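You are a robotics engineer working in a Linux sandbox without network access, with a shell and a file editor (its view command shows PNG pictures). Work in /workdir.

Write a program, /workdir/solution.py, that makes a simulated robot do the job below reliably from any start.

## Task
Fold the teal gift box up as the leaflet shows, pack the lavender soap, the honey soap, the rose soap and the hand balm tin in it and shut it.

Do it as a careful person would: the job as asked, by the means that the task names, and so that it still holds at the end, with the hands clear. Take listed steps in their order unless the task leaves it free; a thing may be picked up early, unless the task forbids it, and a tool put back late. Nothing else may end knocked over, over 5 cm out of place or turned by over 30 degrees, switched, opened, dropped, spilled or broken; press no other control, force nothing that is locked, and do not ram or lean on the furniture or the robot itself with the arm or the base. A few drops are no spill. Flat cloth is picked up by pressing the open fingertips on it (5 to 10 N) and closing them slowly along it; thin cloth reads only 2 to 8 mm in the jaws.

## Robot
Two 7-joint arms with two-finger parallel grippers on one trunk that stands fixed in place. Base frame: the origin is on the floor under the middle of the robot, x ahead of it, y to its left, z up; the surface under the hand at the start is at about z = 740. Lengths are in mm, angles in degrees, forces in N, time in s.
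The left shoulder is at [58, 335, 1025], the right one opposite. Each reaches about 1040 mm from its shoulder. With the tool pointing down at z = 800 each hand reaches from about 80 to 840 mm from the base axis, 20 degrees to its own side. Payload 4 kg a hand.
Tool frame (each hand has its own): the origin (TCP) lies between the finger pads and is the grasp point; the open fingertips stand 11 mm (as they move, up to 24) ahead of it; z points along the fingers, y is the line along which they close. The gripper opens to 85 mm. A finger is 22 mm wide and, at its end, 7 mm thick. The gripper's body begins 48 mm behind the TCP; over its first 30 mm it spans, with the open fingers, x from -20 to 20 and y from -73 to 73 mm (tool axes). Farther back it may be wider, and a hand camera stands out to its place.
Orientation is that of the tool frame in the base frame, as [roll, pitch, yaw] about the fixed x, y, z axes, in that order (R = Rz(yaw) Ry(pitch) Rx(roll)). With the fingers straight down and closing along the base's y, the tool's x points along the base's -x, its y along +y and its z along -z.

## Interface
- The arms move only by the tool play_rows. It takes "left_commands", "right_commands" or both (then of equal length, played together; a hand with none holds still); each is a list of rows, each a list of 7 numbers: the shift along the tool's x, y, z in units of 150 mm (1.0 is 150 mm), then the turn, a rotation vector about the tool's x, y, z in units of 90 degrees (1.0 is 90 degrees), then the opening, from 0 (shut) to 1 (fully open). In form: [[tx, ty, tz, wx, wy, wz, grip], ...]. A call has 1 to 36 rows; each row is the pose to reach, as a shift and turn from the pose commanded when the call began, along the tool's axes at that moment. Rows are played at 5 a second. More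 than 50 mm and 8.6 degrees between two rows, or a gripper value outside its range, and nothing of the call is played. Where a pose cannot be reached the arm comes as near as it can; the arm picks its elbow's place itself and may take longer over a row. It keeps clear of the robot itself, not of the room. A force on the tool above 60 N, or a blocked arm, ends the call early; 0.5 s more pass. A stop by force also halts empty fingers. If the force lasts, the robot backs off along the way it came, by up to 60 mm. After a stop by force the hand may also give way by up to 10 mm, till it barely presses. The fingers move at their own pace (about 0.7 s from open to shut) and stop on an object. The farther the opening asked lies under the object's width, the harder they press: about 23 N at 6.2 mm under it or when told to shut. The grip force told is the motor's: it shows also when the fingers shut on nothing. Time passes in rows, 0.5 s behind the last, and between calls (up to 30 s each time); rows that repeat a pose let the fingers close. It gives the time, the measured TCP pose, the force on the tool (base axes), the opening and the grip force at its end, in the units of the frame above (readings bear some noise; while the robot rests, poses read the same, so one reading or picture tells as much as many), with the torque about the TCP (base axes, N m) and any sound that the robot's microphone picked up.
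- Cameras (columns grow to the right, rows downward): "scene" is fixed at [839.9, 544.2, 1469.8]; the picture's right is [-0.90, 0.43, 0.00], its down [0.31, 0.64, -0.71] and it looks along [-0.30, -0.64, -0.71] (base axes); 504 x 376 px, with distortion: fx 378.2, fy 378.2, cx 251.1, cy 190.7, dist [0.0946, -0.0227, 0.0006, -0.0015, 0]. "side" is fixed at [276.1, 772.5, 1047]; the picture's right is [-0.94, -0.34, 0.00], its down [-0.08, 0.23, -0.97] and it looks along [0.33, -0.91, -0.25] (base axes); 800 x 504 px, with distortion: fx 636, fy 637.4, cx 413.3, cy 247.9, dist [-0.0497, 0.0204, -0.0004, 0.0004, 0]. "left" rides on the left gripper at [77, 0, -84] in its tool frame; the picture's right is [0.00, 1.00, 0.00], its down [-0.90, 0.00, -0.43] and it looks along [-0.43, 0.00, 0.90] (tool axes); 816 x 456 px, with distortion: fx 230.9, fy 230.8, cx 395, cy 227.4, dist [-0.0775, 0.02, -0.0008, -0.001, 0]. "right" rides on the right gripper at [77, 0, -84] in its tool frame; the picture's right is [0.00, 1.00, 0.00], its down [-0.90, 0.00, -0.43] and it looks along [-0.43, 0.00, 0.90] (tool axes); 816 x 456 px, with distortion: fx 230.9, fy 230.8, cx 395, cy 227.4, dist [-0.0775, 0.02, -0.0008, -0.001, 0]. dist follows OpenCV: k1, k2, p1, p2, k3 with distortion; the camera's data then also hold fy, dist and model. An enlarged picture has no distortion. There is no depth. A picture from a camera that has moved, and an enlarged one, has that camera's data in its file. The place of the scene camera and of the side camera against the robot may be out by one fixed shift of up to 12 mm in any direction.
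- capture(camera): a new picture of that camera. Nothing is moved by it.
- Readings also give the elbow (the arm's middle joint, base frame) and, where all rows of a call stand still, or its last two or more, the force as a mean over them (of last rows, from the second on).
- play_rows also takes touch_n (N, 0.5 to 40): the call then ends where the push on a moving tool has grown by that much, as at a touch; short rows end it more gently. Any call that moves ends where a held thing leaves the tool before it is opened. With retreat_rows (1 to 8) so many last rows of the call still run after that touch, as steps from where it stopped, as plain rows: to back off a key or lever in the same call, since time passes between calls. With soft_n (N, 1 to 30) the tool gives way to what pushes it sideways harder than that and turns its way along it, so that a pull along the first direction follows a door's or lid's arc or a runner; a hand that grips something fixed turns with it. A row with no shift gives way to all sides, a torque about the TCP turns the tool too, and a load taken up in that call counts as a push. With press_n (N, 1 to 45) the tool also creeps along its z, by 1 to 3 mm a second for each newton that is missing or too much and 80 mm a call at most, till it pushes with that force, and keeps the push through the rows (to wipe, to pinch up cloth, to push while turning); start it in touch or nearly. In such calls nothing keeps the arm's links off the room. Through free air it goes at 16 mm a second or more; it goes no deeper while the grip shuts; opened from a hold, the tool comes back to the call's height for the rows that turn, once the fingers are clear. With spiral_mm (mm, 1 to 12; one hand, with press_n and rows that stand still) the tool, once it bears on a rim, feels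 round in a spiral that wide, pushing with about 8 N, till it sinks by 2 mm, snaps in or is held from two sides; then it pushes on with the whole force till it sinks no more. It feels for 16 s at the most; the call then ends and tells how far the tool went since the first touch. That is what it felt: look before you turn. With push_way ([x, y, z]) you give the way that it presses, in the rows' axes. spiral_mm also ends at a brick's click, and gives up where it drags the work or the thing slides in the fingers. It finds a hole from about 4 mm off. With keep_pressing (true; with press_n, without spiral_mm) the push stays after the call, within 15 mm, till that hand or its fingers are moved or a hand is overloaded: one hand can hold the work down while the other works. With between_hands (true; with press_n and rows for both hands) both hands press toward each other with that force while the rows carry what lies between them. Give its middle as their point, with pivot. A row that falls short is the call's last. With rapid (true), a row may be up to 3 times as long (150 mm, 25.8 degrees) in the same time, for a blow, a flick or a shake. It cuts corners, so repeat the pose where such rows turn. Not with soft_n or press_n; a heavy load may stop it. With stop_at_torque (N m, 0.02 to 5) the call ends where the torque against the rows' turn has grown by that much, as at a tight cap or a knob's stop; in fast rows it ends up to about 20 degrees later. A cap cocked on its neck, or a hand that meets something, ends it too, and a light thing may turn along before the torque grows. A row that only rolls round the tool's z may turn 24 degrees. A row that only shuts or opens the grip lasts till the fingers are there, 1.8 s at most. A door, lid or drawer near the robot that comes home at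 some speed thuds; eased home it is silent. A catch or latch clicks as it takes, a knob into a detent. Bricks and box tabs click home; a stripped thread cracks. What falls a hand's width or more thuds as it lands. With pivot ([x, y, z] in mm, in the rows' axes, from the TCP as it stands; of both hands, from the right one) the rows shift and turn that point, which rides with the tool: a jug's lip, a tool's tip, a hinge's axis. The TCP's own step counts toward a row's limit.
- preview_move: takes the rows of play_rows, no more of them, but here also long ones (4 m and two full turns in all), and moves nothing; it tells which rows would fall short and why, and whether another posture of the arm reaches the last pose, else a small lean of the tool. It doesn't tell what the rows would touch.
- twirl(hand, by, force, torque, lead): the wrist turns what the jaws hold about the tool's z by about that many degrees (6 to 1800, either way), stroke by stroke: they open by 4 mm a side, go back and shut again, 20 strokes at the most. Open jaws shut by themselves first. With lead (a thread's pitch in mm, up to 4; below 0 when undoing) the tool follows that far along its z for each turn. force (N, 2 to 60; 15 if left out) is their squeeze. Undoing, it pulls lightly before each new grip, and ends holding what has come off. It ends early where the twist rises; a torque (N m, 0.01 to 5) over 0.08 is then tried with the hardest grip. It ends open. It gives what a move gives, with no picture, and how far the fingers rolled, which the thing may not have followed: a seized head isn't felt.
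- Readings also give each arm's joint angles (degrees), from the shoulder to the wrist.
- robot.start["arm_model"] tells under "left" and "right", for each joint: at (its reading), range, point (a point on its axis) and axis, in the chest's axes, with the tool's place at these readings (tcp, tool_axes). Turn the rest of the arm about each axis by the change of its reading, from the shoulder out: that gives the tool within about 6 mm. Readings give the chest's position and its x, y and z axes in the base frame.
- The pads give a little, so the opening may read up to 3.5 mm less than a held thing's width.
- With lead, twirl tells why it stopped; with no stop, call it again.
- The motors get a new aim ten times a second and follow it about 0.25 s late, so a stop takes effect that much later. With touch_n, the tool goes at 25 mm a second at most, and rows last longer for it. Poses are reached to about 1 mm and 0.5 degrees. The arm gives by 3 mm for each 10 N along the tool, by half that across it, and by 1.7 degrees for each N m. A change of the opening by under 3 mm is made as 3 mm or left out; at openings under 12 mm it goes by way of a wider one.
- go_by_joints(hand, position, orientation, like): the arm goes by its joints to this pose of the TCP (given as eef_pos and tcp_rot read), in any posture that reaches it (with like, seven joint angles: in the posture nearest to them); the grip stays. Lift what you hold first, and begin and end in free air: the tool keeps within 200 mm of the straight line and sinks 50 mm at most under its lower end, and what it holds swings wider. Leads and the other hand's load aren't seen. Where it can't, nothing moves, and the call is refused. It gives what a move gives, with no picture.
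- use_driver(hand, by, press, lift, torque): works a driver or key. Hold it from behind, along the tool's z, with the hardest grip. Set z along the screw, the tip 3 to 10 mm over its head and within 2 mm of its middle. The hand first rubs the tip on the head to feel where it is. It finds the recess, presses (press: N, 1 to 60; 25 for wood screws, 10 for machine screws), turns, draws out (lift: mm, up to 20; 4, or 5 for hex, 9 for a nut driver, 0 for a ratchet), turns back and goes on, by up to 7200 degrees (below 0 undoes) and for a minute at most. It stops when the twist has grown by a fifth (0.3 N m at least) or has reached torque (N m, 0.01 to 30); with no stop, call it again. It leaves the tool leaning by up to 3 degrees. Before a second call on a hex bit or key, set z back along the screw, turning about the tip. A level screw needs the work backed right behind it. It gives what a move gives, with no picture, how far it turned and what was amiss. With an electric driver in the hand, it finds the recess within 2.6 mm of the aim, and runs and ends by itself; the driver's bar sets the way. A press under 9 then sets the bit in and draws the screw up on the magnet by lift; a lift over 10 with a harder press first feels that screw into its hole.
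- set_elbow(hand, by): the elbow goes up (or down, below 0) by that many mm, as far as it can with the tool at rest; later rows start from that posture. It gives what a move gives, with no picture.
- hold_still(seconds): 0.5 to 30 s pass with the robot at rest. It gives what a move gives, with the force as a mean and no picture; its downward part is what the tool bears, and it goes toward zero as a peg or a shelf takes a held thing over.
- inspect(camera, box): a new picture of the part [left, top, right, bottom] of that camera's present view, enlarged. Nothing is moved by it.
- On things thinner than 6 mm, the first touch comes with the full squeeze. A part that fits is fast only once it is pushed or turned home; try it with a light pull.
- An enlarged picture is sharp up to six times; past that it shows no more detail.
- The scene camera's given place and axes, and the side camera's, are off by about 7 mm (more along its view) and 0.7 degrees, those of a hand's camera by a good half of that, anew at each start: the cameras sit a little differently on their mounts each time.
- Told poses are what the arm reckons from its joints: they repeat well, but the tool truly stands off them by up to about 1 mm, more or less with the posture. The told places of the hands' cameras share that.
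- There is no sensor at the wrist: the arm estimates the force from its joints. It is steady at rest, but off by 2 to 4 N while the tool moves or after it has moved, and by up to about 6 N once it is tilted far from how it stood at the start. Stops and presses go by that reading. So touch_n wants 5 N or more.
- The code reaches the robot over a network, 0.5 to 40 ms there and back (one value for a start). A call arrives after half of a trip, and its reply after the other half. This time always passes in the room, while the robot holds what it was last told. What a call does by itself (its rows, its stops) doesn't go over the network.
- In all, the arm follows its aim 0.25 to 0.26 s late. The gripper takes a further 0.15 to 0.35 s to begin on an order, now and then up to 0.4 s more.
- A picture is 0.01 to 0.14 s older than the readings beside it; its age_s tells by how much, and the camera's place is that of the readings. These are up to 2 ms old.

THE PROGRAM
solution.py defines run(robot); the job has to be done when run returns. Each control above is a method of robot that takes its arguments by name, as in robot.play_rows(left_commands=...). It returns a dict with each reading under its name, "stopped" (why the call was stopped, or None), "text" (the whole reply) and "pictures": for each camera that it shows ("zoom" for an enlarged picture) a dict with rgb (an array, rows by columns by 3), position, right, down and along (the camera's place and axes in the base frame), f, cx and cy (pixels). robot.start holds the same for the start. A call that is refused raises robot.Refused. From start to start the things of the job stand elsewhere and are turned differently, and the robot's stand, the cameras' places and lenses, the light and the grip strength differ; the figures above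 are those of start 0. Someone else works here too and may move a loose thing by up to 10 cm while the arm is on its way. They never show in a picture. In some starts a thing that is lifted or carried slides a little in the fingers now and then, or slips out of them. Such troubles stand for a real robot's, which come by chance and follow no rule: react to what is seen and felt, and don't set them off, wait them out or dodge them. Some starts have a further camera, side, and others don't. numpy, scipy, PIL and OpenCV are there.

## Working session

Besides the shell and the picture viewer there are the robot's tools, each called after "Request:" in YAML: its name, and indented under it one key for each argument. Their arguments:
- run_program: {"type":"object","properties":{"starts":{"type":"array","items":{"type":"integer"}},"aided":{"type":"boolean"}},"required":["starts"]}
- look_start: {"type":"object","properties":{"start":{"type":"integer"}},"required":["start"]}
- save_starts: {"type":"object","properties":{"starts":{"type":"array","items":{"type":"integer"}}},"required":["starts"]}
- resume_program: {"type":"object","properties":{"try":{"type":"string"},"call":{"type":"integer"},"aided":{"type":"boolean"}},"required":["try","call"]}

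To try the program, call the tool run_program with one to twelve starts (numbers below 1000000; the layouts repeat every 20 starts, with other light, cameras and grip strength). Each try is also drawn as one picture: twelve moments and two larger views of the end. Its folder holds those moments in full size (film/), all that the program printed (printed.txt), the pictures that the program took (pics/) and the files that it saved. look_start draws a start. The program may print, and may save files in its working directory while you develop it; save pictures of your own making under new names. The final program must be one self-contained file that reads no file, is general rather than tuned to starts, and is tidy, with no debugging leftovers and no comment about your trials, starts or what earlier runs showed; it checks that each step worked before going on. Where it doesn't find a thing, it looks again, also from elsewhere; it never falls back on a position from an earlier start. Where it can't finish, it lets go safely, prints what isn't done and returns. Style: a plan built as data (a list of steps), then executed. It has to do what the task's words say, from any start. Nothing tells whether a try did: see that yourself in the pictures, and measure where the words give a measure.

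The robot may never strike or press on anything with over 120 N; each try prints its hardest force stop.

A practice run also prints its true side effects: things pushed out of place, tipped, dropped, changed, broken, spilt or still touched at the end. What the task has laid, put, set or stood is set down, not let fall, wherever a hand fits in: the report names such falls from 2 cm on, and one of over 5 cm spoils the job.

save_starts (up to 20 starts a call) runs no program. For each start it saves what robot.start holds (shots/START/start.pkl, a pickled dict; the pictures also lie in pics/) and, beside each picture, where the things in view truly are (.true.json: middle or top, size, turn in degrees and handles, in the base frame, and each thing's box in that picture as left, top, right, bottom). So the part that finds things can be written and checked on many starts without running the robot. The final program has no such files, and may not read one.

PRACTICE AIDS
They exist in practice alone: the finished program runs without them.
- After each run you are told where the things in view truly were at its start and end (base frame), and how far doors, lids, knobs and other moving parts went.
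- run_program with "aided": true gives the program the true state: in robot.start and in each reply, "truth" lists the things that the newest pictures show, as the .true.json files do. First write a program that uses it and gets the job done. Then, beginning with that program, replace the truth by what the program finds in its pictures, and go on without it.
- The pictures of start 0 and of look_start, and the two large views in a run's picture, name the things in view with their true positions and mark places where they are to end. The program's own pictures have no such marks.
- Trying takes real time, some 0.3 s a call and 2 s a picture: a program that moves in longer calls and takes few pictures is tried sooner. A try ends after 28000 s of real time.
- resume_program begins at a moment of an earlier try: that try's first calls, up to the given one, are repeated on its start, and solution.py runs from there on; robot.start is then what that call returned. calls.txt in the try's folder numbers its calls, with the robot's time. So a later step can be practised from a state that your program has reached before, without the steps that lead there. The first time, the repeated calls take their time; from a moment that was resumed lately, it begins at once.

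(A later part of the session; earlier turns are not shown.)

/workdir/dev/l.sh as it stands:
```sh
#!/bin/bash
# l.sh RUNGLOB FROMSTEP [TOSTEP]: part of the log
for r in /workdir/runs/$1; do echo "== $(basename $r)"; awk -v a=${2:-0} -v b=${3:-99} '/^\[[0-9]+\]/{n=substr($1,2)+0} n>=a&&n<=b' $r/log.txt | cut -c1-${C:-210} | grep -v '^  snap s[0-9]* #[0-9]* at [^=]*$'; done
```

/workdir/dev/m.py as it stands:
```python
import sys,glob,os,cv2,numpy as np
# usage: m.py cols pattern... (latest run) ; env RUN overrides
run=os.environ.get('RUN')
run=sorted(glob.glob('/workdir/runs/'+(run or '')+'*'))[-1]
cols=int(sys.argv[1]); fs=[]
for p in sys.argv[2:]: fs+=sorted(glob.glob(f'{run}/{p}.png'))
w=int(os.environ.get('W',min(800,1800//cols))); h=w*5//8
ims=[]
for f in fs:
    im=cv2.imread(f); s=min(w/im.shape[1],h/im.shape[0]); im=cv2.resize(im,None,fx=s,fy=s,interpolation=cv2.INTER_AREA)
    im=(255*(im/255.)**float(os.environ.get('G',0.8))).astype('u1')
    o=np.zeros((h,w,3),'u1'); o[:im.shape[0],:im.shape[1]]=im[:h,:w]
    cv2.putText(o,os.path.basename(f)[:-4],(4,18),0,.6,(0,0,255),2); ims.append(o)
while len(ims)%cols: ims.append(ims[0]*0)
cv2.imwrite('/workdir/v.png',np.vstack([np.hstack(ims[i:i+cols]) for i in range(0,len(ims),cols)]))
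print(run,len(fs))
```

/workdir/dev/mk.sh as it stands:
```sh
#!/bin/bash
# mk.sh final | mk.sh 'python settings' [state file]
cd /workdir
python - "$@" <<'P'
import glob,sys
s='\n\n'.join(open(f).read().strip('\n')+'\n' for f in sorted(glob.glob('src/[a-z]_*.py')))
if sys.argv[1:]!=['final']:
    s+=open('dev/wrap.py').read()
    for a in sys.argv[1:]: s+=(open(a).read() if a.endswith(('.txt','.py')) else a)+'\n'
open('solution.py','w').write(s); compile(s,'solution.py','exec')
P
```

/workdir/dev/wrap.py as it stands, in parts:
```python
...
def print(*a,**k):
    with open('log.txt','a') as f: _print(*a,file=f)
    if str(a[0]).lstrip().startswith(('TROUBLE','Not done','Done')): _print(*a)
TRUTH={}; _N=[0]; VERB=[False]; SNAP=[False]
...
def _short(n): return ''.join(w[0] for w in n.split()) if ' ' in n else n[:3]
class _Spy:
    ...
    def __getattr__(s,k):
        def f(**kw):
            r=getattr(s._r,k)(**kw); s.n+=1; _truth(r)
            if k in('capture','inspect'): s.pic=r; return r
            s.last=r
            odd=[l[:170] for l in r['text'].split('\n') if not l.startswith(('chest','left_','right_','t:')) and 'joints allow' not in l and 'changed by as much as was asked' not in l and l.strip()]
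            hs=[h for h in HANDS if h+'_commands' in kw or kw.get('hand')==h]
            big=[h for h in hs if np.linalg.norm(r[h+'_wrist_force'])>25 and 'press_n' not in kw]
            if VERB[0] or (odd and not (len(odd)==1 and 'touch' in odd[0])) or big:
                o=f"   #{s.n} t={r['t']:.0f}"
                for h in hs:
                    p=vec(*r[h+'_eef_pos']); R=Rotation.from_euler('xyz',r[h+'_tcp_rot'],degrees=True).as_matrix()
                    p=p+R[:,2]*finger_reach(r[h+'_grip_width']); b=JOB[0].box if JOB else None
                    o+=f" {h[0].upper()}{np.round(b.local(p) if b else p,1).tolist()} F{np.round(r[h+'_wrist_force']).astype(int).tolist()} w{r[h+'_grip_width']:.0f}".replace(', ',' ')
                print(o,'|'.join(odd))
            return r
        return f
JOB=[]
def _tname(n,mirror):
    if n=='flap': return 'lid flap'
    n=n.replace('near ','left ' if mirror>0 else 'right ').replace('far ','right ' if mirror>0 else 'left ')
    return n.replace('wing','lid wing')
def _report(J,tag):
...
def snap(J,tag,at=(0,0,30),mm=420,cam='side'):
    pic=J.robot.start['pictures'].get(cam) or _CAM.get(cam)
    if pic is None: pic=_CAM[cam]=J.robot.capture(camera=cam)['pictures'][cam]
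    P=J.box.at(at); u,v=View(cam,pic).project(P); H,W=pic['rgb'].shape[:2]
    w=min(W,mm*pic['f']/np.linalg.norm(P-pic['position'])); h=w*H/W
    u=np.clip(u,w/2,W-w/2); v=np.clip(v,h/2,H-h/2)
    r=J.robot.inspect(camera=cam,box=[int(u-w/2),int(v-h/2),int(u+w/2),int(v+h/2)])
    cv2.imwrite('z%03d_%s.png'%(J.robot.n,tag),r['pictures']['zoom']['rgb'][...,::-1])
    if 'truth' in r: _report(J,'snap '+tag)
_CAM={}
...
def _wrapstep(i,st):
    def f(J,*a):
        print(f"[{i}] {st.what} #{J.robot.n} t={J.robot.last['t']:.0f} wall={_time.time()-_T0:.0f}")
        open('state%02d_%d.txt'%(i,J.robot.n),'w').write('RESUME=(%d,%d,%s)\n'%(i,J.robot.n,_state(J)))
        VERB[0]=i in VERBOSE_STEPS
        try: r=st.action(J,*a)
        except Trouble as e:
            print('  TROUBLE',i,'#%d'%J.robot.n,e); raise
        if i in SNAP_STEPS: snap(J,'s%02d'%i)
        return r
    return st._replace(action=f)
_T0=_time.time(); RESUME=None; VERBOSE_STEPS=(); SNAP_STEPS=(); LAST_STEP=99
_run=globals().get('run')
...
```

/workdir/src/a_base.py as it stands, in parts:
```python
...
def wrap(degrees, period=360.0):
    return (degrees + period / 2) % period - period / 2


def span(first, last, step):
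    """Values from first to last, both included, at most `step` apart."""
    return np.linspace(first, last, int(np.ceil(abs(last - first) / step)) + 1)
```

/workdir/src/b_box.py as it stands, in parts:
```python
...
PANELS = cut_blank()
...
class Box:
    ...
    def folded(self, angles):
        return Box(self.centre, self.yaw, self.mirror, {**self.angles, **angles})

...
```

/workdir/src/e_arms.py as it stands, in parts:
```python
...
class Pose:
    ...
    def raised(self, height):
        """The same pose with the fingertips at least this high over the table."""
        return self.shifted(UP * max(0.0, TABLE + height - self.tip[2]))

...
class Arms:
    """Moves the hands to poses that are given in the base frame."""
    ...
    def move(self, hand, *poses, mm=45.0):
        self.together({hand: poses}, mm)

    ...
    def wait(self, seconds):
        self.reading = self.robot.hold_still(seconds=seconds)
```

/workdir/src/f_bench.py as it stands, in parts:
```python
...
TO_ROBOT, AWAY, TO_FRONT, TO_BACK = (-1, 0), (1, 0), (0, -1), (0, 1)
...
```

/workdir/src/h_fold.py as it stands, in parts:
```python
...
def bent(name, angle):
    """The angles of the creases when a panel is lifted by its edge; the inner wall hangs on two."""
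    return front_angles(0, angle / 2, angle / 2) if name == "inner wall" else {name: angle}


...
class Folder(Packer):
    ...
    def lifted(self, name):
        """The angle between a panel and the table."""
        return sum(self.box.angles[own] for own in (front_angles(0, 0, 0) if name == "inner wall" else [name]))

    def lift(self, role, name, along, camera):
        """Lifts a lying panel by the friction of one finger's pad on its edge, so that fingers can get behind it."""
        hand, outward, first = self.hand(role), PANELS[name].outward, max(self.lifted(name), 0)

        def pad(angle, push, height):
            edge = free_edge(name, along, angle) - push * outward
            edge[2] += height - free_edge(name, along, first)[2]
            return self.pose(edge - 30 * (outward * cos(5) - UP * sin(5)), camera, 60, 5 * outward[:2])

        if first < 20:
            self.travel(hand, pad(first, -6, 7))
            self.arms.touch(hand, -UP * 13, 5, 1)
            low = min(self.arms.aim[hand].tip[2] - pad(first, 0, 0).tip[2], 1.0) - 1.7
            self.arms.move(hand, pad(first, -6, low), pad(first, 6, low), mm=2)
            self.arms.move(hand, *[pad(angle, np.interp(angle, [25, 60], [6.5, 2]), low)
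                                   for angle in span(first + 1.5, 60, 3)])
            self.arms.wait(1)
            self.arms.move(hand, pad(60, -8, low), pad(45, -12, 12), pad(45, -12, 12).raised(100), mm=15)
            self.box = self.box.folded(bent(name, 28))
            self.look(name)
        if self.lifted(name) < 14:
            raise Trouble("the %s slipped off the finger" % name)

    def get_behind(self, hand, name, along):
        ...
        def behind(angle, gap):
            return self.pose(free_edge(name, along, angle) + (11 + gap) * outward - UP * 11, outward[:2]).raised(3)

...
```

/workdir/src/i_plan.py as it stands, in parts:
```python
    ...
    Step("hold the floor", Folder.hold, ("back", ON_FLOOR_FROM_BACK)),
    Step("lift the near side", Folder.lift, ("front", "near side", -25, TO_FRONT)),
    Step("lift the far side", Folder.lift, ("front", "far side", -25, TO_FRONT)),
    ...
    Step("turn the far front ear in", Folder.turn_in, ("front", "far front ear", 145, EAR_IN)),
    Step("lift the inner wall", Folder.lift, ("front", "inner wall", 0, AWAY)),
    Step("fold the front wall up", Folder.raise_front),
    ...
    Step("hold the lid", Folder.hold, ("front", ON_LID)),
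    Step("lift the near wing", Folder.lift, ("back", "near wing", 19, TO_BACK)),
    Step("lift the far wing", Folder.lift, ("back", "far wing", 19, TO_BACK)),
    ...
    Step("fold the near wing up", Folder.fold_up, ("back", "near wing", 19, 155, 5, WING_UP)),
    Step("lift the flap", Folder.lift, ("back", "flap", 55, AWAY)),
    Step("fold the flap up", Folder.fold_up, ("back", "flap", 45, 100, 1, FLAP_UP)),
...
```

Request:
resume_program:
  try: "040_start3"
  call: 64
  aided: true

```text
start 3: the program ran to its end; ended at 160 s after 57 calls; force stops 0; side effects: gift box is still touched; picture: runs/043_start3/film.png
truly, at the start (base frame, mm): teal gift box middle [383.0, 221.0, 741.0], turned -158.0 degrees; lavender soap middle [601.0, 455.0, 750.0], turned 30.0 degrees; teal gift box inside top [383.0, 219.0, 743.0], turned -158.0 degrees; honey soap middle [317.0, 418.0, 750.0], turned 149.0 degrees; rose soap middle [695.0, -134.0, 750.0], turned 6.0 degrees; hand balm tin middle [486.0, -169.0, 749.0], turned 22.0 degrees; teal gift box left front ear middle [464.0, 354.0, 741.0], turned to -0.0 degrees (shut 90.0, open 0.0); teal gift box left side middle [499.0, 269.0, 741.0], turned to 0.0 degrees (shut 90.0, open 0.0); teal gift box wall top middle [338.0, 330.0, 741.0], turned to 0.0 degrees (shut 90.0, open 0.0); teal gift box inner wall middle [328.0, 355.0, 741.0], turned to 0.0 degrees (shut 90.0, open 0.0); teal gift box front wall middle [348.0, 305.0, 741.0], turned to -0.0 degrees (shut 90.0, open 0.0); teal gift box right lid wing middle [344.0, 12.0, 741.0], turned to 0.0 degrees (shut 90.0, open 0.0); teal gift box left back ear middle [533.0, 185.0, 741.0], turned to 0.0 degrees (shut 90.0, open 0.0);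 teal gift box lid middle [449.0, 58.0, 741.0], turned to 0.0 degrees (shut 90.0, open 0.0); teal gift box lid flap middle [480.0, -17.0, 741.0], turned to 0.0 degrees (shut 90.0, open 0.0); teal gift box right back ear middle [301.0, 90.0, 741.0], turned to 0.0 degrees (shut 90.0, open 0.0)
truly, at the end (base frame, mm): teal gift box middle [442.0, 40.0, 741.0], turned -178.0 degrees; lavender soap middle [601.0, 455.0, 750.0], turned 30.0 degrees; teal gift box inside top [442.0, 38.0, 743.0], turned -178.0 degrees; honey soap middle [400.0, 470.0, 750.0], turned 89.0 degrees; rose soap middle [695.0, -134.0, 750.0], turned 6.0 degrees; hand balm tin middle [489.0, -410.0, 749.0], turned 97.0 degrees; teal gift box back wall middle [445.0, -51.0, 742.0], turned to 0.1 degrees (shut 90.0, open 0.0); teal gift box left side middle [567.0, 44.0, 747.0], turned to 14.3 degrees (shut 90.0, open 0.0); teal gift box left front ear middle [564.0, 136.0, 747.0], turned to 0.0 degrees (shut 90.0, open 0.0); teal gift box lid middle [448.0, -136.0, 742.0], turned to -0.1 degrees (shut 90.0, open 0.0); teal gift box left back ear middle [570.0, -46.0, 748.0], turned to 0.3 degrees (shut 90.0, open 0.0); teal gift box right back ear middle [320.0, -54.0, 748.0], turned to 0.1 degrees (shut 90.0, open 0.0); teal gift box right side middle [317.0, 36.0, 748.0], turned to 14.5 degrees (shut 90.0, open 0.0); teal gift box front wall middle [439.0, 131.0, 742.0], turned to 0.0 degrees (shut 90.0, open 0.0); teal gift box wall top middle [438.0, 158.0, 742.0], turned to -0.0 degrees (shut 90.0, open 0.0); teal gift box left lid wing middle [563.0, -135.0, 742.0], turned to 0.0 degrees (shut 90.0, open 0.0)
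truly, parts that move: teal gift box left front ear turns from 90 (shut) to 0 (open) degrees: -0 at the start, -0 to -0 on the way, 0 at the end; teal gift box left side turns from 90 (shut) to 0 (open) degrees: 0 at the start, 0 to 38.8 on the way, 14.3 at the end; teal gift box wall top turns from 90 (shut) to 0 (open) degrees: 0 at the start, 0 to 0 on the way, -0 at the end; teal gift box inner wall turns from 90 (shut) to 0 (open) degrees: 0 at the start, 0 to 0 on the way, 0 at the end; teal gift box front wall turns from 90 (shut) to 0 (open) degrees: -0 at the start, -0 to 0.1 on the way, 0 at the end; teal gift box right lid wing turns from 90 (shut) to 0 (open) degrees: 0 at the start, 0 to 0 on the way, 0 at the end; teal gift box left back ear turns from 90 (shut) to 0 (open) degrees: 0 at the start, 0 to 0.3 on the way, 0.3 at the end; teal gift box lid turns from 90 (shut) to 0 (open) degrees: 0 at the start, -0.1 to 0 on the way, -0.1 at the end
```

```bash
cd /workdir && dev/l.sh '043*'
```

```text
== 043_start3
[4] lift the near side #64 t=115 wall=0
touch: ang 0.0 out 6.8 up 0.1 N 1.4 T -0.2 w 60.3 box 441
in: ang -0.0 out -2.1 up 0.0 N 12.0 T -4.2 w 62.2 box 441
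6: ang 3.5 out -2.9 up -0.1 N 11.2 T 1.3 w 61.4 box 442
12: ang 9.2 out -3.5 up 0.0 N 10.7 T 4.1 w 61.4 box 443
18: ang 14.7 out -4.1 up -0.1 N 9.6 T 2.3 w 61.4 box 443
24: ang 20.5 out -4.7 up -0.1 N 9.7 T 2.7 w 61.4 box 443
30: ang 27.6 out -4.8 up -0.3 N 7.8 T 1.2 w 61.4 box 443
36: ang 33.4 out -5.2 up -0.1 N 8.6 T 0.2 w 61.4 box 444
42: ang 39.3 out -5.5 up -0.5 N 8.9 T -0.0 w 61.4 box 444
free: ang 14.5 out -0.1 up 85.6 N 0.3 T 2.0 w 60.3 box 444
touch: ang 0.0 out 6.5 up 0.2 N -0.8 T -1.1 w 60.3 box 444
in: ang 0.5 out 1.3 up 0.0 N 12.0 T 0.1 w 62.2 box 444
3: ang 3.3 out 0.7 up -0.0 N 11.8 T 0.7 w 62.2 box 443
6: ang 5.6 out 0.5 up 0.1 N 10.7 T 1.4 w 62.2 box 443
9: ang 8.9 out 0.0 up -0.0 N 10.9 T 1.7 w 62.2 box 443
12: ang 11.3 out -0.2 up -0.2 N 9.9 T 2.7 w 61.4 box 443
15: ang 14.3 out -0.3 up -0.3 N 10.9 T 3.2 w 61.4 box 443
18: ang 16.6 out -0.6 up 0.3 N 10.2 T 2.2 w 61.4 box 443
21: ang 19.4 out -0.8 up -0.1 N 9.7 T 1.9 w 61.4 box 442
24: ang 22.6 out -0.9 up -0.1 N 9.0 T 0.7 w 61.4 box 442
27: ang 26.1 out -1.1 up -0.2 N 9.1 T 0.8 w 61.4 box 442
30: ang 29.3 out -1.4 up -0.2 N 8.6 T 0.5 w 61.4 box 442
33: ang 32.7 out -1.6 up -0.2 N 7.9 T 0.1 w 61.4 box 442
36: ang 36.0 out -1.4 up -0.2 N 7.7 T -1.1 w 61.4 box 442
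39: ang 38.8 out -1.6 up -0.2 N 8.3 T 0.1 w 61.4 box 442
free: ang 14.3 out 1.2 up 85.5 N -1.5 T 0.1 w 60.3 box 442
```

```bash
cd /workdir && python - <<'P'
f='/workdir/src/h_fold.py'; s=open(f).read()
s=s.replace('''pad(first, 6, low), mm=2)
            self.arms.move(hand, *[pad(angle, np.interp(angle, [25, 60], [6.5, 2]), low)''','''pad(first, 10, low), mm=2.5)
            self.arms.move(hand, *[pad(angle, np.interp(angle, [0, 18, 40, 60], [10, 12, 9, 3]), low)''')
open(f,'w').write(s)
P
dev/mk.sh 'SNAP_STEPS=range(4,40);VERBOSE_STEPS=(10,21)' runs/040_start3/state04_64.txt
```

```text
(no output)
```

Request:
resume_program:
  try: "040_start3"
  call: 64
  aided: true

```text
start 3: the program ran to its end; ended at 138 s after 12 calls; force stops 0; side effects: gift box is still touched; picture: runs/044_start3/film.png
truly, at the start (base frame, mm): teal gift box middle [383.0, 221.0, 741.0], turned -158.0 degrees; lavender soap middle [601.0, 455.0, 750.0], turned 30.0 degrees; teal gift box inside top [383.0, 219.0, 743.0], turned -158.0 degrees; honey soap middle [317.0, 418.0, 750.0], turned 149.0 degrees; rose soap middle [695.0, -134.0, 750.0], turned 6.0 degrees; hand balm tin middle [486.0, -169.0, 749.0], turned 22.0 degrees; teal gift box left front ear middle [464.0, 354.0, 741.0], turned to -0.0 degrees (shut 90.0, open 0.0); teal gift box left side middle [499.0, 269.0, 741.0], turned to 0.0 degrees (shut 90.0, open 0.0); teal gift box wall top middle [338.0, 330.0, 741.0], turned to 0.0 degrees (shut 90.0, open 0.0); teal gift box inner wall middle [328.0, 355.0, 741.0], turned to 0.0 degrees (shut 90.0, open 0.0); teal gift box front wall middle [348.0, 305.0, 741.0], turned to -0.0 degrees (shut 90.0, open 0.0); teal gift box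 right lid wing middle [344.0, 12.0, 741.0], turned to 0.0 degrees (shut 90.0, open 0.0); teal gift box left back ear middle [533.0, 185.0, 741.0], turned to 0.0 degrees (shut 90.0, open 0.0); teal gift box lid middle [449.0, 58.0, 741.0], turned to 0.0 degrees (shut 90.0, open 0.0); teal gift box lid flap middle [480.0, -17.0, 741.0], turned to 0.0 degrees (shut 90.0, open 0.0); teal gift box right back ear middle [301.0, 90.0, 741.0], turned to 0.0 degrees (shut 90.0, open 0.0)
truly, at the end (base frame, mm): teal gift box middle [445.0, 40.0, 741.0], turned -179.0 degrees; lavender soap middle [601.0, 455.0, 750.0], turned 30.0 degrees; teal gift box inside top [445.0, 38.0, 743.0], turned -179.0 degrees; honey soap middle [400.0, 470.0, 750.0], turned 89.0 degrees; rose soap middle [695.0, -134.0, 750.0], turned 6.0 degrees; hand balm tin middle [489.0, -410.0, 749.0], turned 97.0 degrees; teal gift box back wall middle [446.0, -51.0, 742.0], turned to 0.1 degrees (shut 90.0, open 0.0); teal gift box right side middle [319.0, 38.0, 747.0], turned to 13.2 degrees (shut 90.0, open 0.0); teal gift box right front ear middle [318.0, 130.0, 747.0], turned to 0.0 degrees (shut 90.0, open 0.0); teal gift box lid middle [448.0, -136.0, 742.0], turned to -0.1 degrees (shut 90.0, open 0.0); teal gift box right back ear middle [321.0, -53.0, 747.0], turned to 0.1 degrees (shut 90.0, open 0.0); teal gift box left back ear middle [571.0, -48.0, 742.0], turned to 0.3 degrees (shut 90.0, open 0.0); teal gift box left side middle [570.0, 42.0, 742.0], turned to 0.0 degrees (shut 90.0, open 0.0); teal gift box front wall middle [443.0, 131.0, 742.0], turned to 0.0 degrees (shut 90.0, open 0.0); teal gift box wall top middle [442.0, 158.0, 742.0], turned to -0.0 degrees (shut 90.0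, open 0.0); teal gift box left lid wing middle [562.0, -137.0, 742.0], turned to 0.0 degrees (shut 90.0, open 0.0)
truly, parts that move: teal gift box left front ear turns from 90 (shut) to 0 (open) degrees: -0 at the start, -0 to -0 on the way, -0 at the end; teal gift box left side turns from 90 (shut) to 0 (open) degrees: 0 at the start, 0 to 0 on the way, 0 at the end; teal gift box wall top turns from 90 (shut) to 0 (open) degrees: 0 at the start, 0 to 0 on the way, -0 at the end; teal gift box inner wall turns from 90 (shut) to 0 (open) degrees: 0 at the start, 0 to 0 on the way, 0 at the end; teal gift box front wall turns from 90 (shut) to 0 (open) degrees: -0 at the start, -0 to 0.1 on the way, 0 at the end; teal gift box right lid wing turns from 90 (shut) to 0 (open) degrees: 0 at the start, 0 to 0 on the way, 0 at the end; teal gift box left back ear turns from 90 (shut) to 0 (open) degrees: 0 at the start, 0 to 0.3 on the way, 0.3 at the end; teal gift box lid turns from 90 (shut) to 0 (open) degrees: 0 at the start, -0.1 to 0 on the way, -0.1 at the end
  TROUBLE 4 #74 the near side slipped off the finger
```

```bash
cd /workdir && dev/l.sh '044*'
```

```text
== 044_start3
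[4] lift the near side #64 t=115 wall=0
  look #74 at [444.0 39.0] 180.9 err [-0.3 -1.1] -0.1 ns=12/13
  TROUBLE 4 #74 the near side slipped off the finger
  snap fail #76 at [444.0 39.0] 180.9 err [-1.3 -1.1] -0.1
```

```bash
cd /workdir && cat > dev/x1.py <<'E'
_w=Arms.wait
def _wait(A,s):
    J=JOB[0]; J.robot.capture(camera='left'); J.robot.capture(camera='right')
    print('   wait:',{_short(n):TRUTH.get(_tname(n,J.box.mirror),{}).get('now') for n in PANELS if abs(TRUTH.get(_tname(n,J.box.mirror),{}).get('now') or 0)>2}); _w(A,s)
Arms.wait=_wait
E
sed -i 's/if self.lifted(name) < 14:/if self.lifted(name) < 9:/' src/h_fold.py
dev/mk.sh 'SNAP_STEPS=range(4,40);VERBOSE_STEPS=(4,10,21)' runs/040_start3/state04_64.txt dev/x1.py
```

```text
(no output)
```

Request:
resume_program:
  try: "040_start3"
  call: 64
  aided: true

```text
start 3: the program ran to its end; ended at 300 s after 103 calls; force stops 0; side effects: gift box is still touched; picture: runs/045_start3/film.png
truly, at the start (base frame, mm): teal gift box middle [383.0, 221.0, 741.0], turned -158.0 degrees; lavender soap middle [601.0, 455.0, 750.0], turned 30.0 degrees; teal gift box inside top [383.0, 219.0, 743.0], turned -158.0 degrees; honey soap middle [317.0, 418.0, 750.0], turned 149.0 degrees; rose soap middle [695.0, -134.0, 750.0], turned 6.0 degrees; hand balm tin middle [486.0, -169.0, 749.0], turned 22.0 degrees; teal gift box left front ear middle [464.0, 354.0, 741.0], turned to -0.0 degrees (shut 90.0, open 0.0); teal gift box left side middle [499.0, 269.0, 741.0], turned to 0.0 degrees (shut 90.0, open 0.0); teal gift box wall top middle [338.0, 330.0, 741.0], turned to 0.0 degrees (shut 90.0, open 0.0); teal gift box inner wall middle [328.0, 355.0, 741.0], turned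 to 0.0 degrees (shut 90.0, open 0.0); teal gift box front wall middle [348.0, 305.0, 741.0], turned to -0.0 degrees (shut 90.0, open 0.0); teal gift box right lid wing middle [344.0, 12.0, 741.0], turned to 0.0 degrees (shut 90.0, open 0.0); teal gift box left back ear middle [533.0, 185.0, 741.0], turned to 0.0 degrees (shut 90.0, open 0.0); teal gift box lid middle [449.0, 58.0, 741.0], turned to 0.0 degrees (shut 90.0, open 0.0); teal gift box lid flap middle [480.0, -17.0, 741.0], turned to 0.0 degrees (shut 90.0, open 0.0); teal gift box right back ear middle [301.0, 90.0, 741.0], turned to 0.0 degrees (shut 90.0, open 0.0)
truly, at the end (base frame, mm): teal gift box middle [446.0, 46.0, 741.0], turned -179.0 degrees; lavender soap middle [601.0, 455.0, 750.0], turned 30.0 degrees; teal gift box inside top [446.0, 44.0, 743.0], turned -179.0 degrees; honey soap middle [400.0, 470.0, 750.0], turned 89.0 degrees; rose soap middle [695.0, -134.0, 750.0], turned 6.0 degrees; hand balm tin middle [489.0, -410.0, 749.0], turned 97.0 degrees; teal gift box back wall middle [448.0, -45.0, 742.0], turned to 0.4 degrees (shut 90.0, open 0.0); teal gift box inner wall middle [444.0, 156.0, 801.0], turned to 23.2 degrees (shut 90.0, open 0.0); teal gift box wall top middle [444.0, 151.0, 775.0], turned to 19.6 degrees (shut 90.0, open 0.0); teal gift box right side middle [342.0, 43.0, 766.0], turned to 84.7 degrees (shut 90.0, open 0.0); teal gift box left side middle [550.0, 48.0, 765.0], turned to 83.4 degrees (shut 90.0, open 0.0); teal gift box right back ear middle [337.0, -46.0, 765.0], turned to -15.9 degrees (shut 90.0, open 0.0); teal gift box left back ear middle [557.0, -42.0, 765.0], turned to -10.7 degrees (shut 90.0, open 0.0); teal gift box front wall middle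 [444.0, 131.0, 757.0], turned to 39.3 degrees (shut 90.0, open 0.0); teal gift box lid middle [450.0, -131.0, 742.0], turned to -0.1 degrees (shut 90.0, open 0.0); teal gift box right front ear middle [370.0, 112.0, 768.0], turned to 79.9 degrees (shut 90.0, open 0.0)
truly, parts that move: teal gift box left front ear turns from 90 (shut) to 0 (open) degrees: -0 at the start, -26.2 to 137.5 on the way, 78.8 at the end; teal gift box left side turns from 90 (shut) to 0 (open) degrees: 0 at the start, 0 to 145.6 on the way, 83.4 at the end; teal gift box wall top turns from 90 (shut) to 0 (open) degrees: 0 at the start, 0 to 96.9 on the way, 19.6 at the end; teal gift box inner wall turns from 90 (shut) to 0 (open) degrees: 0 at the start, -0.6 to 66.6 on the way, 23.2 at the end; teal gift box front wall turns from 90 (shut) to 0 (open) degrees: -0 at the start, -0 to 92.7 on the way, 39.3 at the end; teal gift box right lid wing turns from 90 (shut) to 0 (open) degrees: 0 at the start, 0 to 0 on the way, 0 at the end; teal gift box left back ear turns from 90 (shut) to 0 (open) degrees: 0 at the start, -26.2 to 0.3 on the way, -10.7 at the end; teal gift box lid turns from 90 (shut) to 0 (open) degrees: 0 at the start, -0.5 to 0 on the way, -0.1 at the end
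  TROUBLE 12 #166 a move was cut short: stopped in row 1 (left hand): the held thing left the tool; the commanded pose is now the measured one
```

```bash
cd /workdir && dev/l.sh '045*'
```

```text
== 045_start3
[4] lift the near side #64 t=115 wall=0
   #65 t=122 L[-126.5 -25.1 69.9] F[1 0 1] w60 
   #66 t=124 L[-126.7 -24.8 9.3] F[1 0 1] w60 
   #67 t=124 L[-126.3 -24.8 10.5] F[1 1 1] w60 
   #68 t=127 L[-126.4 -25.0 2.8] F[0 0 1] w60 
   #69 t=129 L[-117.1 -25.6 2.5] F[-11 -1 5] w62 
   #70 t=134 L[-93.6 -25.4 43.3] F[-1 0 -1] w60 
   wait: {'ns': 13.3}
   #73 t=135 
   #74 t=137 L[-118.2 -25.8 100.4] F[1 0 0] w60 
  look #76 at [444.0 39.0] 181.0 err [-0.5 -1.3] -0.0 ns=12/13
[5] lift the far side #78 t=137 wall=27
   wait: {'ns': 13.3, 'fs': 18.1}
  look #89 at [443.0 39.0] 181.6 err [0.5 -0.9] -0.4 ns=14/13 fs=16/18 ffe=2/0
[6] fold the far side up #90 t=156 wall=47
   wait: {'ns': 13.3, 'fs': 144.2, 'ffe': -21.2, 'fbe': -21.1}
  look #100 at [443.0 39.0] 181.7 err [-0.2 -0.5] -0.3 ns=13/13 fs=85/83 ffe=-9/-10 fbe=-10/-10
[7] fold the near side up #101 t=175 wall=72
   wait: {'ns': 147.5, 'fs': 83.0, 'nfe': -28.5, 'ffe': -10.1, 'nbe': -28.5, 'fbe': -10.2}
  look #110 at [447.0 40.0] 180.9 err [-0.8 -1.2] -0.1 ns=85/84 nfe=-16/-17 nbe=-16/-17 fbe=-12/-10
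[8] turn the near front ear in #111 t=196 wall=99
   wait: {'ns': 81.6, 'fs': 83.0, 'nfe': 140.2, 'ffe': -10.1, 'nbe': -17.0, 'fbe': -10.2}
  look #120 at [447.0 40.0] 181.0 err [-0.8 -1.5] -0.0 ns=82/81 nfe=75/79
[9] turn the far front ear in #121 t=212 wall=119
   wait: {'ns': 81.0, 'fs': 81.0, 'nfe': 79.4, 'ffe': 137.4, 'nbe': -17.0, 'fbe': -10.2}
  look #130 at [448.0 40.0] 180.8 err [0.3 -1.1] -0.2 fs=83/80 nfe=78/79 ffe=72/79 nbe=-20/-17
[10] lift the inner wall #131 t=231 wall=143
   #132 t=234 L[-1.0 -144.0 9.3] F[0 0 0] w60 
   #133 t=234 L[0.6 -143.1 9.7] F[0 0 -1] w60 
   #134 t=236 L[0.7 -142.7 3.5] F[2 1 0] w60 
   #135 t=239 L[-0.0 -135.8 2.4] F[1 14 3] w61 
   #136 t=243 L[-0.5 -118.5 45.9] F[0 10 3] w61 
   wait: {'fw': 6.0, 'wt': 28.7, 'iw': 14.5, 'ns': 81.0, 'fs': 80.3, 'nfe': 79.4, 'ffe': 78.6, 'nbe': -17.0, 'fbe': -10.2}
   #139 t=245 
   #140 t=247 L[-0.7 -136.6 99.6] F[1 -1 0] w60 
  look #142 at [448.0 40.0] 181.0 err [-0.2 -0.3] -0.0 wt=8/10 fs=81/80 ffe=76/79 nbe=-18/-17 fbe=-10/-10
[11] fold the front wall up #143 t=247 wall=161
   wait: {'fw': 92.7, 'wt': 64.4, 'iw': 9.8, 'ns': 82.3, 'fs': 81.7, 'nfe': 109.7, 'ffe': 111.5, 'nbe': -17.0, 'fbe': -10.1}
  look #153 at [448.0 40.0] 181.0 err [0.0 0.3] 0.0 fw=52/50 wt=35/36 iw=3/2 ns=83/83 fs=85/82 nfe=79/81 ffe=76/112 nbe=-21/-17 fbe=-12/-10
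[12] lock the inner wall #154 t=267 wall=187
   #166 t=300 L[-0.4 -146.4 101.1] F[0 0 0] w0 stopped in row 1 (left hand): the held thing left the tool; the commanded pose is now the measured one
  TROUBLE 12 #166 a move was cut short: stopped in row 1 (left hand): the held thing left the tool; the commanded pose is now the measured one
  snap fail #167 at [448.0 40.0] 181.0 err [2.0 -5.7] 0.0 fw=52/39 wt=35/20 iw=3/23 fs=85/83 ffe=76/79 nbe=-21/-16 fbe=-12/-11
```

```bash
cd /workdir && python - <<'P'
f='dev/wrap.py'; s=open(f).read()
s=s.replace("""                print(o,'|'.join(odd))
""","""                print(o,'|'.join(odd))
            if SNAP[0] and k=='play_rows': snap(JOB[0],'c',*FILM_AT)
""")
s=s.replace("VERB[0]=i in VERBOSE_STEPS","VERB[0]=i in VERBOSE_STEPS or i in FILM_STEPS; SNAP[0]=i in FILM_STEPS")
s=s.replace("VERBOSE_STEPS=();","VERBOSE_STEPS=(); FILM_STEPS=(); FILM_AT=((0,-60,40),260);")
s=s.replace("    if 'truth' in r: _report(J,'snap '+tag)","""    if 'truth' in r and tag=='c': print('      true',' '.join('%s=%.0f'%(_short(n),t) for n in PANELS for t in [TRUTH.get(_tname(n,J.box.mirror),{}).get('now')] if t is not None and abs(t-_PREV.get(n,0))>1.5 and _PREV.update({n:t}) is None))
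    elif 'truth' in r: _report(J,'snap '+tag)""").replace("_CAM={}","_CAM={}; _PREV={}")
open(f,'w').write(s)
f='/workdir/src/h_fold.py'; s=open(f).read()
s=s.replace("def lift(self, role, name, along, camera):","def lift(self, role, name, along, camera, last):")
s=s.replace('''[0, 18, 40, 60], [10, 12, 9, 3]), low)
                                   for angle in span(first + 1.5, 60, 3)])
            self.arms.wait(1)
            self.arms.move(hand, pad(60, -8, low), pad(45, -12, 12), pad(45, -12, 12).raised(100), mm=15)
            self.box = self.box.folded(bent(name, 28))''','''[0, 18, 60], [10, 12, 6]), low)
                                   for angle in span(first + 1.5, last, 3)])
            self.arms.wait(1)
            self.arms.move(hand, pad(last, -12, low), pad(last, -12, low).raised(100), mm=15)
            self.box = self.box.folded(bent(name, 13))''')
s=s.replace("if first < 20:","if first < 10:").replace("if self.lifted(name) < 9:","if self.lifted(name) < 7:").replace("outward[:2]).raised(3)","outward[:2]).raised(1)")
open(f,'w').write(s)
f='/workdir/src/i_plan.py'; s=open(f).read()
s=s.replace('-25, TO_FRONT))','-25, TO_FRONT, 25))').replace('19, TO_BACK))','19, TO_BACK, 28))').replace('0, AWAY))','0, AWAY, 60))').replace('55, AWAY))','55, AWAY, 28))')
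open(f,'w').write(s)
P
ls runs/045_start3/state12*; dev/mk.sh 'FILM_STEPS=(12,);LAST_STEP=12' runs/045_start3/state12_154.txt; grep -n "def tuck" -A32 dev/fr.py | cut -c1-200
```

```text
runs/045_start3/state12_154.txt
94:    def tuck(s,h,X=0):
95-        a=s.a; C=(0,-70,30)
96-        d=lambda t: vec(0,-cos(t),sin(t))
97-        def Q(t1,t2,t3,r,gap=0):
98-            t=t1+t2+t3; n=vec(0,-sin(t),-cos(t))
99-            q=vec(X,-66.5,1.4)+48*d(t1)+7*d(t1+t2)+r*d(t)+(1.4+gap)*n
100-            return s.against(q,n,(-1,0),(0,0),60,vec(0,1,0))
101-        p0=Q(45,30,4,28,10)
102-        a.go(h,s.up(h,110),p0.shifted(UP*40),p0)
103-        a.move(h,*[Q(t,35,4,28) for t in np.arange(50,90.1,5)],mm=8)
104-        s.look('tuck_up',C)
105-        a.move(h,*[Q(90,t,4,28) for t in np.arange(42,86.1,7.3)],mm=8)
106-        s.look('tuck_flat',C)
107-        def T(phi):
108-            r=np.interp(phi,[0,45,90],[26,28,38]); gap=np.interp(phi,[0,10,30],[26,22,0])
109-            yi=-59.5+r*cos(phi)+1.4*sin(phi); z=49.4-r*sin(phi)+1.4*cos(phi); yo=-68-gap
110-            return s.F.pose((X,(yi+yo)/2,z),(-1,0),yi-yo)
111-        for lo,hi in ((0,30),(30,55),(55,75),(75,90)):
112-            a.move(h,*[T(p) for p in np.arange(lo+5,hi+.1,5) for k in (0,1)],mm=8)
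113-            s.look('tuck_%d'%hi,C); s.wrist('left','w')
114-        a.grip(h,0)
115-        s.look('tuck_shut',C)
116-        a.grip(h,40)
117-        s.look('tuck_open',C); s.wrist('left','w')
118-    def lidpt(s,tb,tl,r,gap=0,X=0):
119-        d=lambda t: vec(0,cos(t),sin(t)); t=tb+tl; n=vec(0,sin(t),-cos(t))
120-        return vec(X,66.5,1.4)+48*d(tb)+r*d(t)+(1.4+gap)*n,n
121-    def backwall(s,h):
122-        a=s.a; C=(0,130,70); d=lambda t: vec(0,cos(t),sin(t))
123-        def G(tb,o,back=0):
124-            tl=np.interp(tb,[0,15],[0,10]); t=np.interp(tb,[0,55],[92,122])
125-            q=vec(0,66.5,1.4)+48*d(tb)+123*d(tb+tl)+(16+back)*d(t)
126-            return s.F.pose(q,(-1,0),o,(0,90-t))
```

Request:
resume_program:
  try: "045_start3"
  call: 90
  aided: true

```text
start 3: the program ran to its end; ended at 195 s after 29 calls; force stops 0; side effects: gift box is still touched; picture: runs/046_start3/film.png
truly, at the start (base frame, mm): teal gift box middle [383.0, 221.0, 741.0], turned -158.0 degrees; lavender soap middle [601.0, 455.0, 750.0], turned 30.0 degrees; teal gift box inside top [383.0, 219.0, 743.0], turned -158.0 degrees; honey soap middle [317.0, 418.0, 750.0], turned 149.0 degrees; rose soap middle [695.0, -134.0, 750.0], turned 6.0 degrees; hand balm tin middle [486.0, -169.0, 749.0], turned 22.0 degrees; teal gift box left front ear middle [464.0, 354.0, 741.0], turned to -0.0 degrees (shut 90.0, open 0.0); teal gift box left side middle [499.0, 269.0, 741.0], turned to 0.0 degrees (shut 90.0, open 0.0); teal gift box wall top middle [338.0, 330.0, 741.0], turned to 0.0 degrees (shut 90.0, open 0.0); teal gift box inner wall middle [328.0, 355.0, 741.0], turned to 0.0 degrees (shut 90.0, open 0.0); teal gift box front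 wall middle [348.0, 305.0, 741.0], turned to -0.0 degrees (shut 90.0, open 0.0); teal gift box right lid wing middle [344.0, 12.0, 741.0], turned to 0.0 degrees (shut 90.0, open 0.0); teal gift box left back ear middle [533.0, 185.0, 741.0], turned to 0.0 degrees (shut 90.0, open 0.0); teal gift box lid middle [449.0, 58.0, 741.0], turned to 0.0 degrees (shut 90.0, open 0.0); teal gift box lid flap middle [480.0, -17.0, 741.0], turned to 0.0 degrees (shut 90.0, open 0.0); teal gift box right back ear middle [301.0, 90.0, 741.0], turned to 0.0 degrees (shut 90.0, open 0.0)
truly, at the end (base frame, mm): teal gift box middle [444.0, 41.0, 741.0], turned -178.0 degrees; lavender soap middle [601.0, 455.0, 750.0], turned 30.0 degrees; teal gift box inside top [444.0, 39.0, 743.0], turned -178.0 degrees; honey soap middle [400.0, 470.0, 750.0], turned 89.0 degrees; rose soap middle [695.0, -134.0, 750.0], turned 6.0 degrees; hand balm tin middle [489.0, -410.0, 749.0], turned 97.0 degrees; teal gift box back wall middle [447.0, -50.0, 742.0], turned to 0.1 degrees (shut 90.0, open 0.0); teal gift box inner wall middle [439.0, 186.0, 742.0], turned to 0.0 degrees (shut 90.0, open 0.0); teal gift box lid middle [449.0, -136.0, 742.0], turned to -0.1 degrees (shut 90.0, open 0.0); teal gift box left back ear middle [571.0, -46.0, 749.0], turned to 0.3 degrees (shut 90.0, open 0.0); teal gift box right back ear middle [322.0, -53.0, 747.0], turned to 0.1 degrees (shut 90.0, open 0.0); teal gift box left side middle [568.0, 44.0, 749.0], turned to 18.1 degrees (shut 90.0, open 0.0); teal gift box right side middle [319.0, 37.0, 747.0], turned to 13.3 degrees (shut 90.0, open 0.0); teal gift box wall top middle [440.0, 159.0, 742.0], turned to -0.0 degrees (shut 90.0, open 0.0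); teal gift box front wall middle [441.0, 131.0, 742.0], turned to 0.0 degrees (shut 90.0, open 0.0); teal gift box right lid wing middle [334.0, -142.0, 742.0], turned to 0.0 degrees (shut 90.0, open 0.0)
truly, parts that move: teal gift box left front ear turns from 90 (shut) to 0 (open) degrees: -0 at the start, -0 to -0 on the way, 0 at the end; teal gift box left side turns from 90 (shut) to 0 (open) degrees: 0 at the start, 0 to 18.1 on the way, 18.1 at the end; teal gift box wall top turns from 90 (shut) to 0 (open) degrees: 0 at the start, 0 to 0 on the way, -0 at the end; teal gift box inner wall turns from 90 (shut) to 0 (open) degrees: 0 at the start, 0 to 0 on the way, 0 at the end; teal gift box front wall turns from 90 (shut) to 0 (open) degrees: -0 at the start, -0 to 0.1 on the way, 0 at the end; teal gift box right lid wing turns from 90 (shut) to 0 (open) degrees: 0 at the start, 0 to 0 on the way, 0 at the end; teal gift box left back ear turns from 90 (shut) to 0 (open) degrees: 0 at the start, 0 to 0.3 on the way, 0.3 at the end; teal gift box lid turns from 90 (shut) to 0 (open) degrees: 0 at the start, -0.1 to 0 on the way, -0.1 at the end
  TROUBLE 12 #182 the box does not look as it should
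```

Request:
resume_program:
  try: "045_start3"
  call: 154
  aided: true

```text
start 3: the program ran to its end; ended at 302 s after 26 calls; force stops 1, the hardest at 64 N; side effects: gift box is still touched; picture: runs/047_start3/film.png
truly, at the start (base frame, mm): teal gift box middle [383.0, 221.0, 741.0], turned -158.0 degrees; lavender soap middle [601.0, 455.0, 750.0], turned 30.0 degrees; teal gift box inside top [383.0, 219.0, 743.0], turned -158.0 degrees; honey soap middle [317.0, 418.0, 750.0], turned 149.0 degrees; rose soap middle [695.0, -134.0, 750.0], turned 6.0 degrees; hand balm tin middle [486.0, -169.0, 749.0], turned 22.0 degrees; teal gift box left front ear middle [464.0, 354.0, 741.0], turned to -0.0 degrees (shut 90.0, open 0.0); teal gift box left side middle [499.0, 269.0, 741.0], turned to 0.0 degrees (shut 90.0, open 0.0); teal gift box wall top middle [338.0, 330.0, 741.0], turned to 0.0 degrees (shut 90.0, open 0.0); teal gift box inner wall middle [328.0, 355.0, 741.0], turned to 0.0 degrees (shut 90.0, open 0.0); teal gift box front wall middle [348.0, 305.0, 741.0], turned to -0.0 degrees (shut 90.0, open 0.0); teal gift box right lid wing middle [344.0, 12.0, 741.0], turned to 0.0 degrees (shut 90.0, open 0.0); teal gift box left back ear middle [533.0, 185.0, 741.0], turned to 0.0 degrees (shut 90.0, open 0.0); teal gift box lid middle [449.0, 58.0, 741.0], turned to 0.0 degrees (shut 90.0, open 0.0); teal gift box lid flap middle [480.0, -17.0, 741.0], turned to 0.0 degrees (shut 90.0, open 0.0); teal gift box right back ear middle [301.0, 90.0, 741.0], turned to 0.0 degrees (shut 90.0, open 0.0)
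truly, at the end (base frame, mm): teal gift box middle [446.0, 45.0, 741.0], turned -179.0 degrees; lavender soap middle [601.0, 455.0, 750.0], turned 30.0 degrees; teal gift box inside top [446.0, 43.0, 743.0], turned -179.0 degrees; honey soap middle [400.0, 470.0, 750.0], turned 89.0 degrees; rose soap middle [695.0, -134.0, 750.0], turned 6.0 degrees; hand balm tin middle [489.0, -410.0, 749.0], turned 97.0 degrees; teal gift box back wall middle [448.0, -46.0, 742.0], turned to 0.1 degrees (shut 90.0, open 0.0); teal gift box inner wall middle [444.0, 154.0, 801.0], turned to 22.9 degrees (shut 90.0, open 0.0); teal gift box wall top middle [444.0, 150.0, 775.0], turned to 21.2 degrees (shut 90.0, open 0.0); teal gift box front wall middle [444.0, 130.0, 757.0], turned to 39.3 degrees (shut 90.0, open 0.0); teal gift box right side middle [343.0, 42.0, 766.0], turned to 84.7 degrees (shut 90.0, open 0.0); teal gift box left side middle [551.0, 47.0, 766.0], turned to 83.4 degrees (shut 90.0, open 0.0); teal gift box left back ear middle [557.0, -43.0, 765.0], turned to -10.6 degrees (shut 90.0, open 0.0); teal gift box right back ear middle [337.0, -47.0, 765.0], turned to -16.4 degrees (shut 90.0, open 0.0); teal gift box left front ear middle [521.0, 115.0, 769.0], turned to 78.6 degrees (shut 90.0, open 0.0); teal gift box lid middle [450.0, -132.0, 742.0], turned to -0.2 degrees (shut 90.0, open 0.0)
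truly, parts that move: teal gift box left front ear turns from 90 (shut) to 0 (open) degrees: -0 at the start, -26.2 to 137.5 on the way, 78.6 at the end; teal gift box left side turns from 90 (shut) to 0 (open) degrees: 0 at the start, 0 to 145.6 on the way, 83.4 at the end; teal gift box wall top turns from 90 (shut) to 0 (open) degrees: 0 at the start, 0 to 95.5 on the way, 21.2 at the end; teal gift box inner wall turns from 90 (shut) to 0 (open) degrees: 0 at the start, -0.6 to 67.3 on the way, 22.9 at the end; teal gift box front wall turns from 90 (shut) to 0 (open) degrees: -0 at the start, -0 to 92.7 on the way, 39.3 at the end; teal gift box right lid wing turns from 90 (shut) to 0 (open) degrees: 0 at the start, 0 to 0 on the way, 0 at the end; teal gift box left back ear turns from 90 (shut) to 0 (open) degrees: 0 at the start, -26.2 to 0.3 on the way, -10.6 at the end; teal gift box lid turns from 90 (shut) to 0 (open) degrees: 0 at the start, -0.5 to 0 on the way, -0.2 at the end
  TROUBLE 12 #179 a move was cut short: stopped in row 2 (right hand): the force on the tool passed its limit at 64 N (the readings are from after the stop); the commanded pose is now the measured one
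```

```bash
cd /workdir && dev/l.sh '047*'; python dev/m.py 3 'z*'
```

```text
== 047_start3
[12] lock the inner wall #154 t=267 wall=122
   #155 t=275 L[0.8 -168.0 101.5] F[0 0 1] w60 
      true fw=50 wt=36 ns=83 fs=82 nfe=81 nbe=-17 fbe=-10
   #158 t=276 L[-0.0 -167.8 100.7] F[1 2 2] w60 
      true 
   #160 t=281 L[0.5 -63.3 53.4] F[-1 1 7] w60 
      true fw=91 wt=75 iw=12 ns=87 fs=87 nfe=98 ffe=98
   #162 t=289 L[0.7 -58.4 26.4] F[2 -6 -6] w18 
      true fw=89 wt=94 iw=67 ns=90 fs=90 nfe=90 ffe=90
   #164 t=290 L[0.6 -58.5 26.5] F[2 -6 -6] w18 
      true 
   #166 t=292 L[0.1 -57.3 28.4] F[1 -2 3] w30 
      true wt=89 iw=53
   #168 t=294 L[0.7 -63.6 67.6] F[-1 3 4] w9 
      true fw=50 wt=57 iw=32 ns=84 fs=83 nfe=83 ffe=82
   #170 t=294 L[0.7 -62.8 67.5] F[0 6 8] w9 
      true wt=61 iw=28
   #172 t=297 L[0.7 -65.3 56.8] F[-1 4 5] w8 
      true fw=38 wt=79 iw=31 nfe=79 ffe=79
   #174 t=299 L[0.5 -70.1 42.7] F[-6 14 26] w9 
      true fw=22 wt=96 iw=34 ns=92 fs=92 nfe=88 ffe=89
   #176 t=301 L[0.5 -65.3 64.1] F[1 2 4] w7 
      true fw=42 wt=66 ns=84 fs=83 nfe=80 ffe=79
   #178 t=302 L[-0.9 -137.9 91.8] F[1 0 0] w0 stops so far: 1, the hardest at 64 N|stopped in row 2 (right hand): the force on the tool passed its limit at 64 N (the readings are from after the stop); the comma
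      true fw=39 wt=21 iw=23
  TROUBLE 12 #179 a move was cut short: stopped in row 2 (right hand): the force on the tool passed its limit at 64 N (the readings are from after the stop); the commanded pose is now the measured one
  snap fail #180 at [448.0 40.0] 181.0 err [2.0 -4.7] 0.0 fw=52/39 wt=35/21 iw=3/23 ns=83/85 fs=85/83 nfe=79/80 ffe=76/79 nbe=-21/-16 fbe=-12/-11
/workdir/runs/047_start3 13
```

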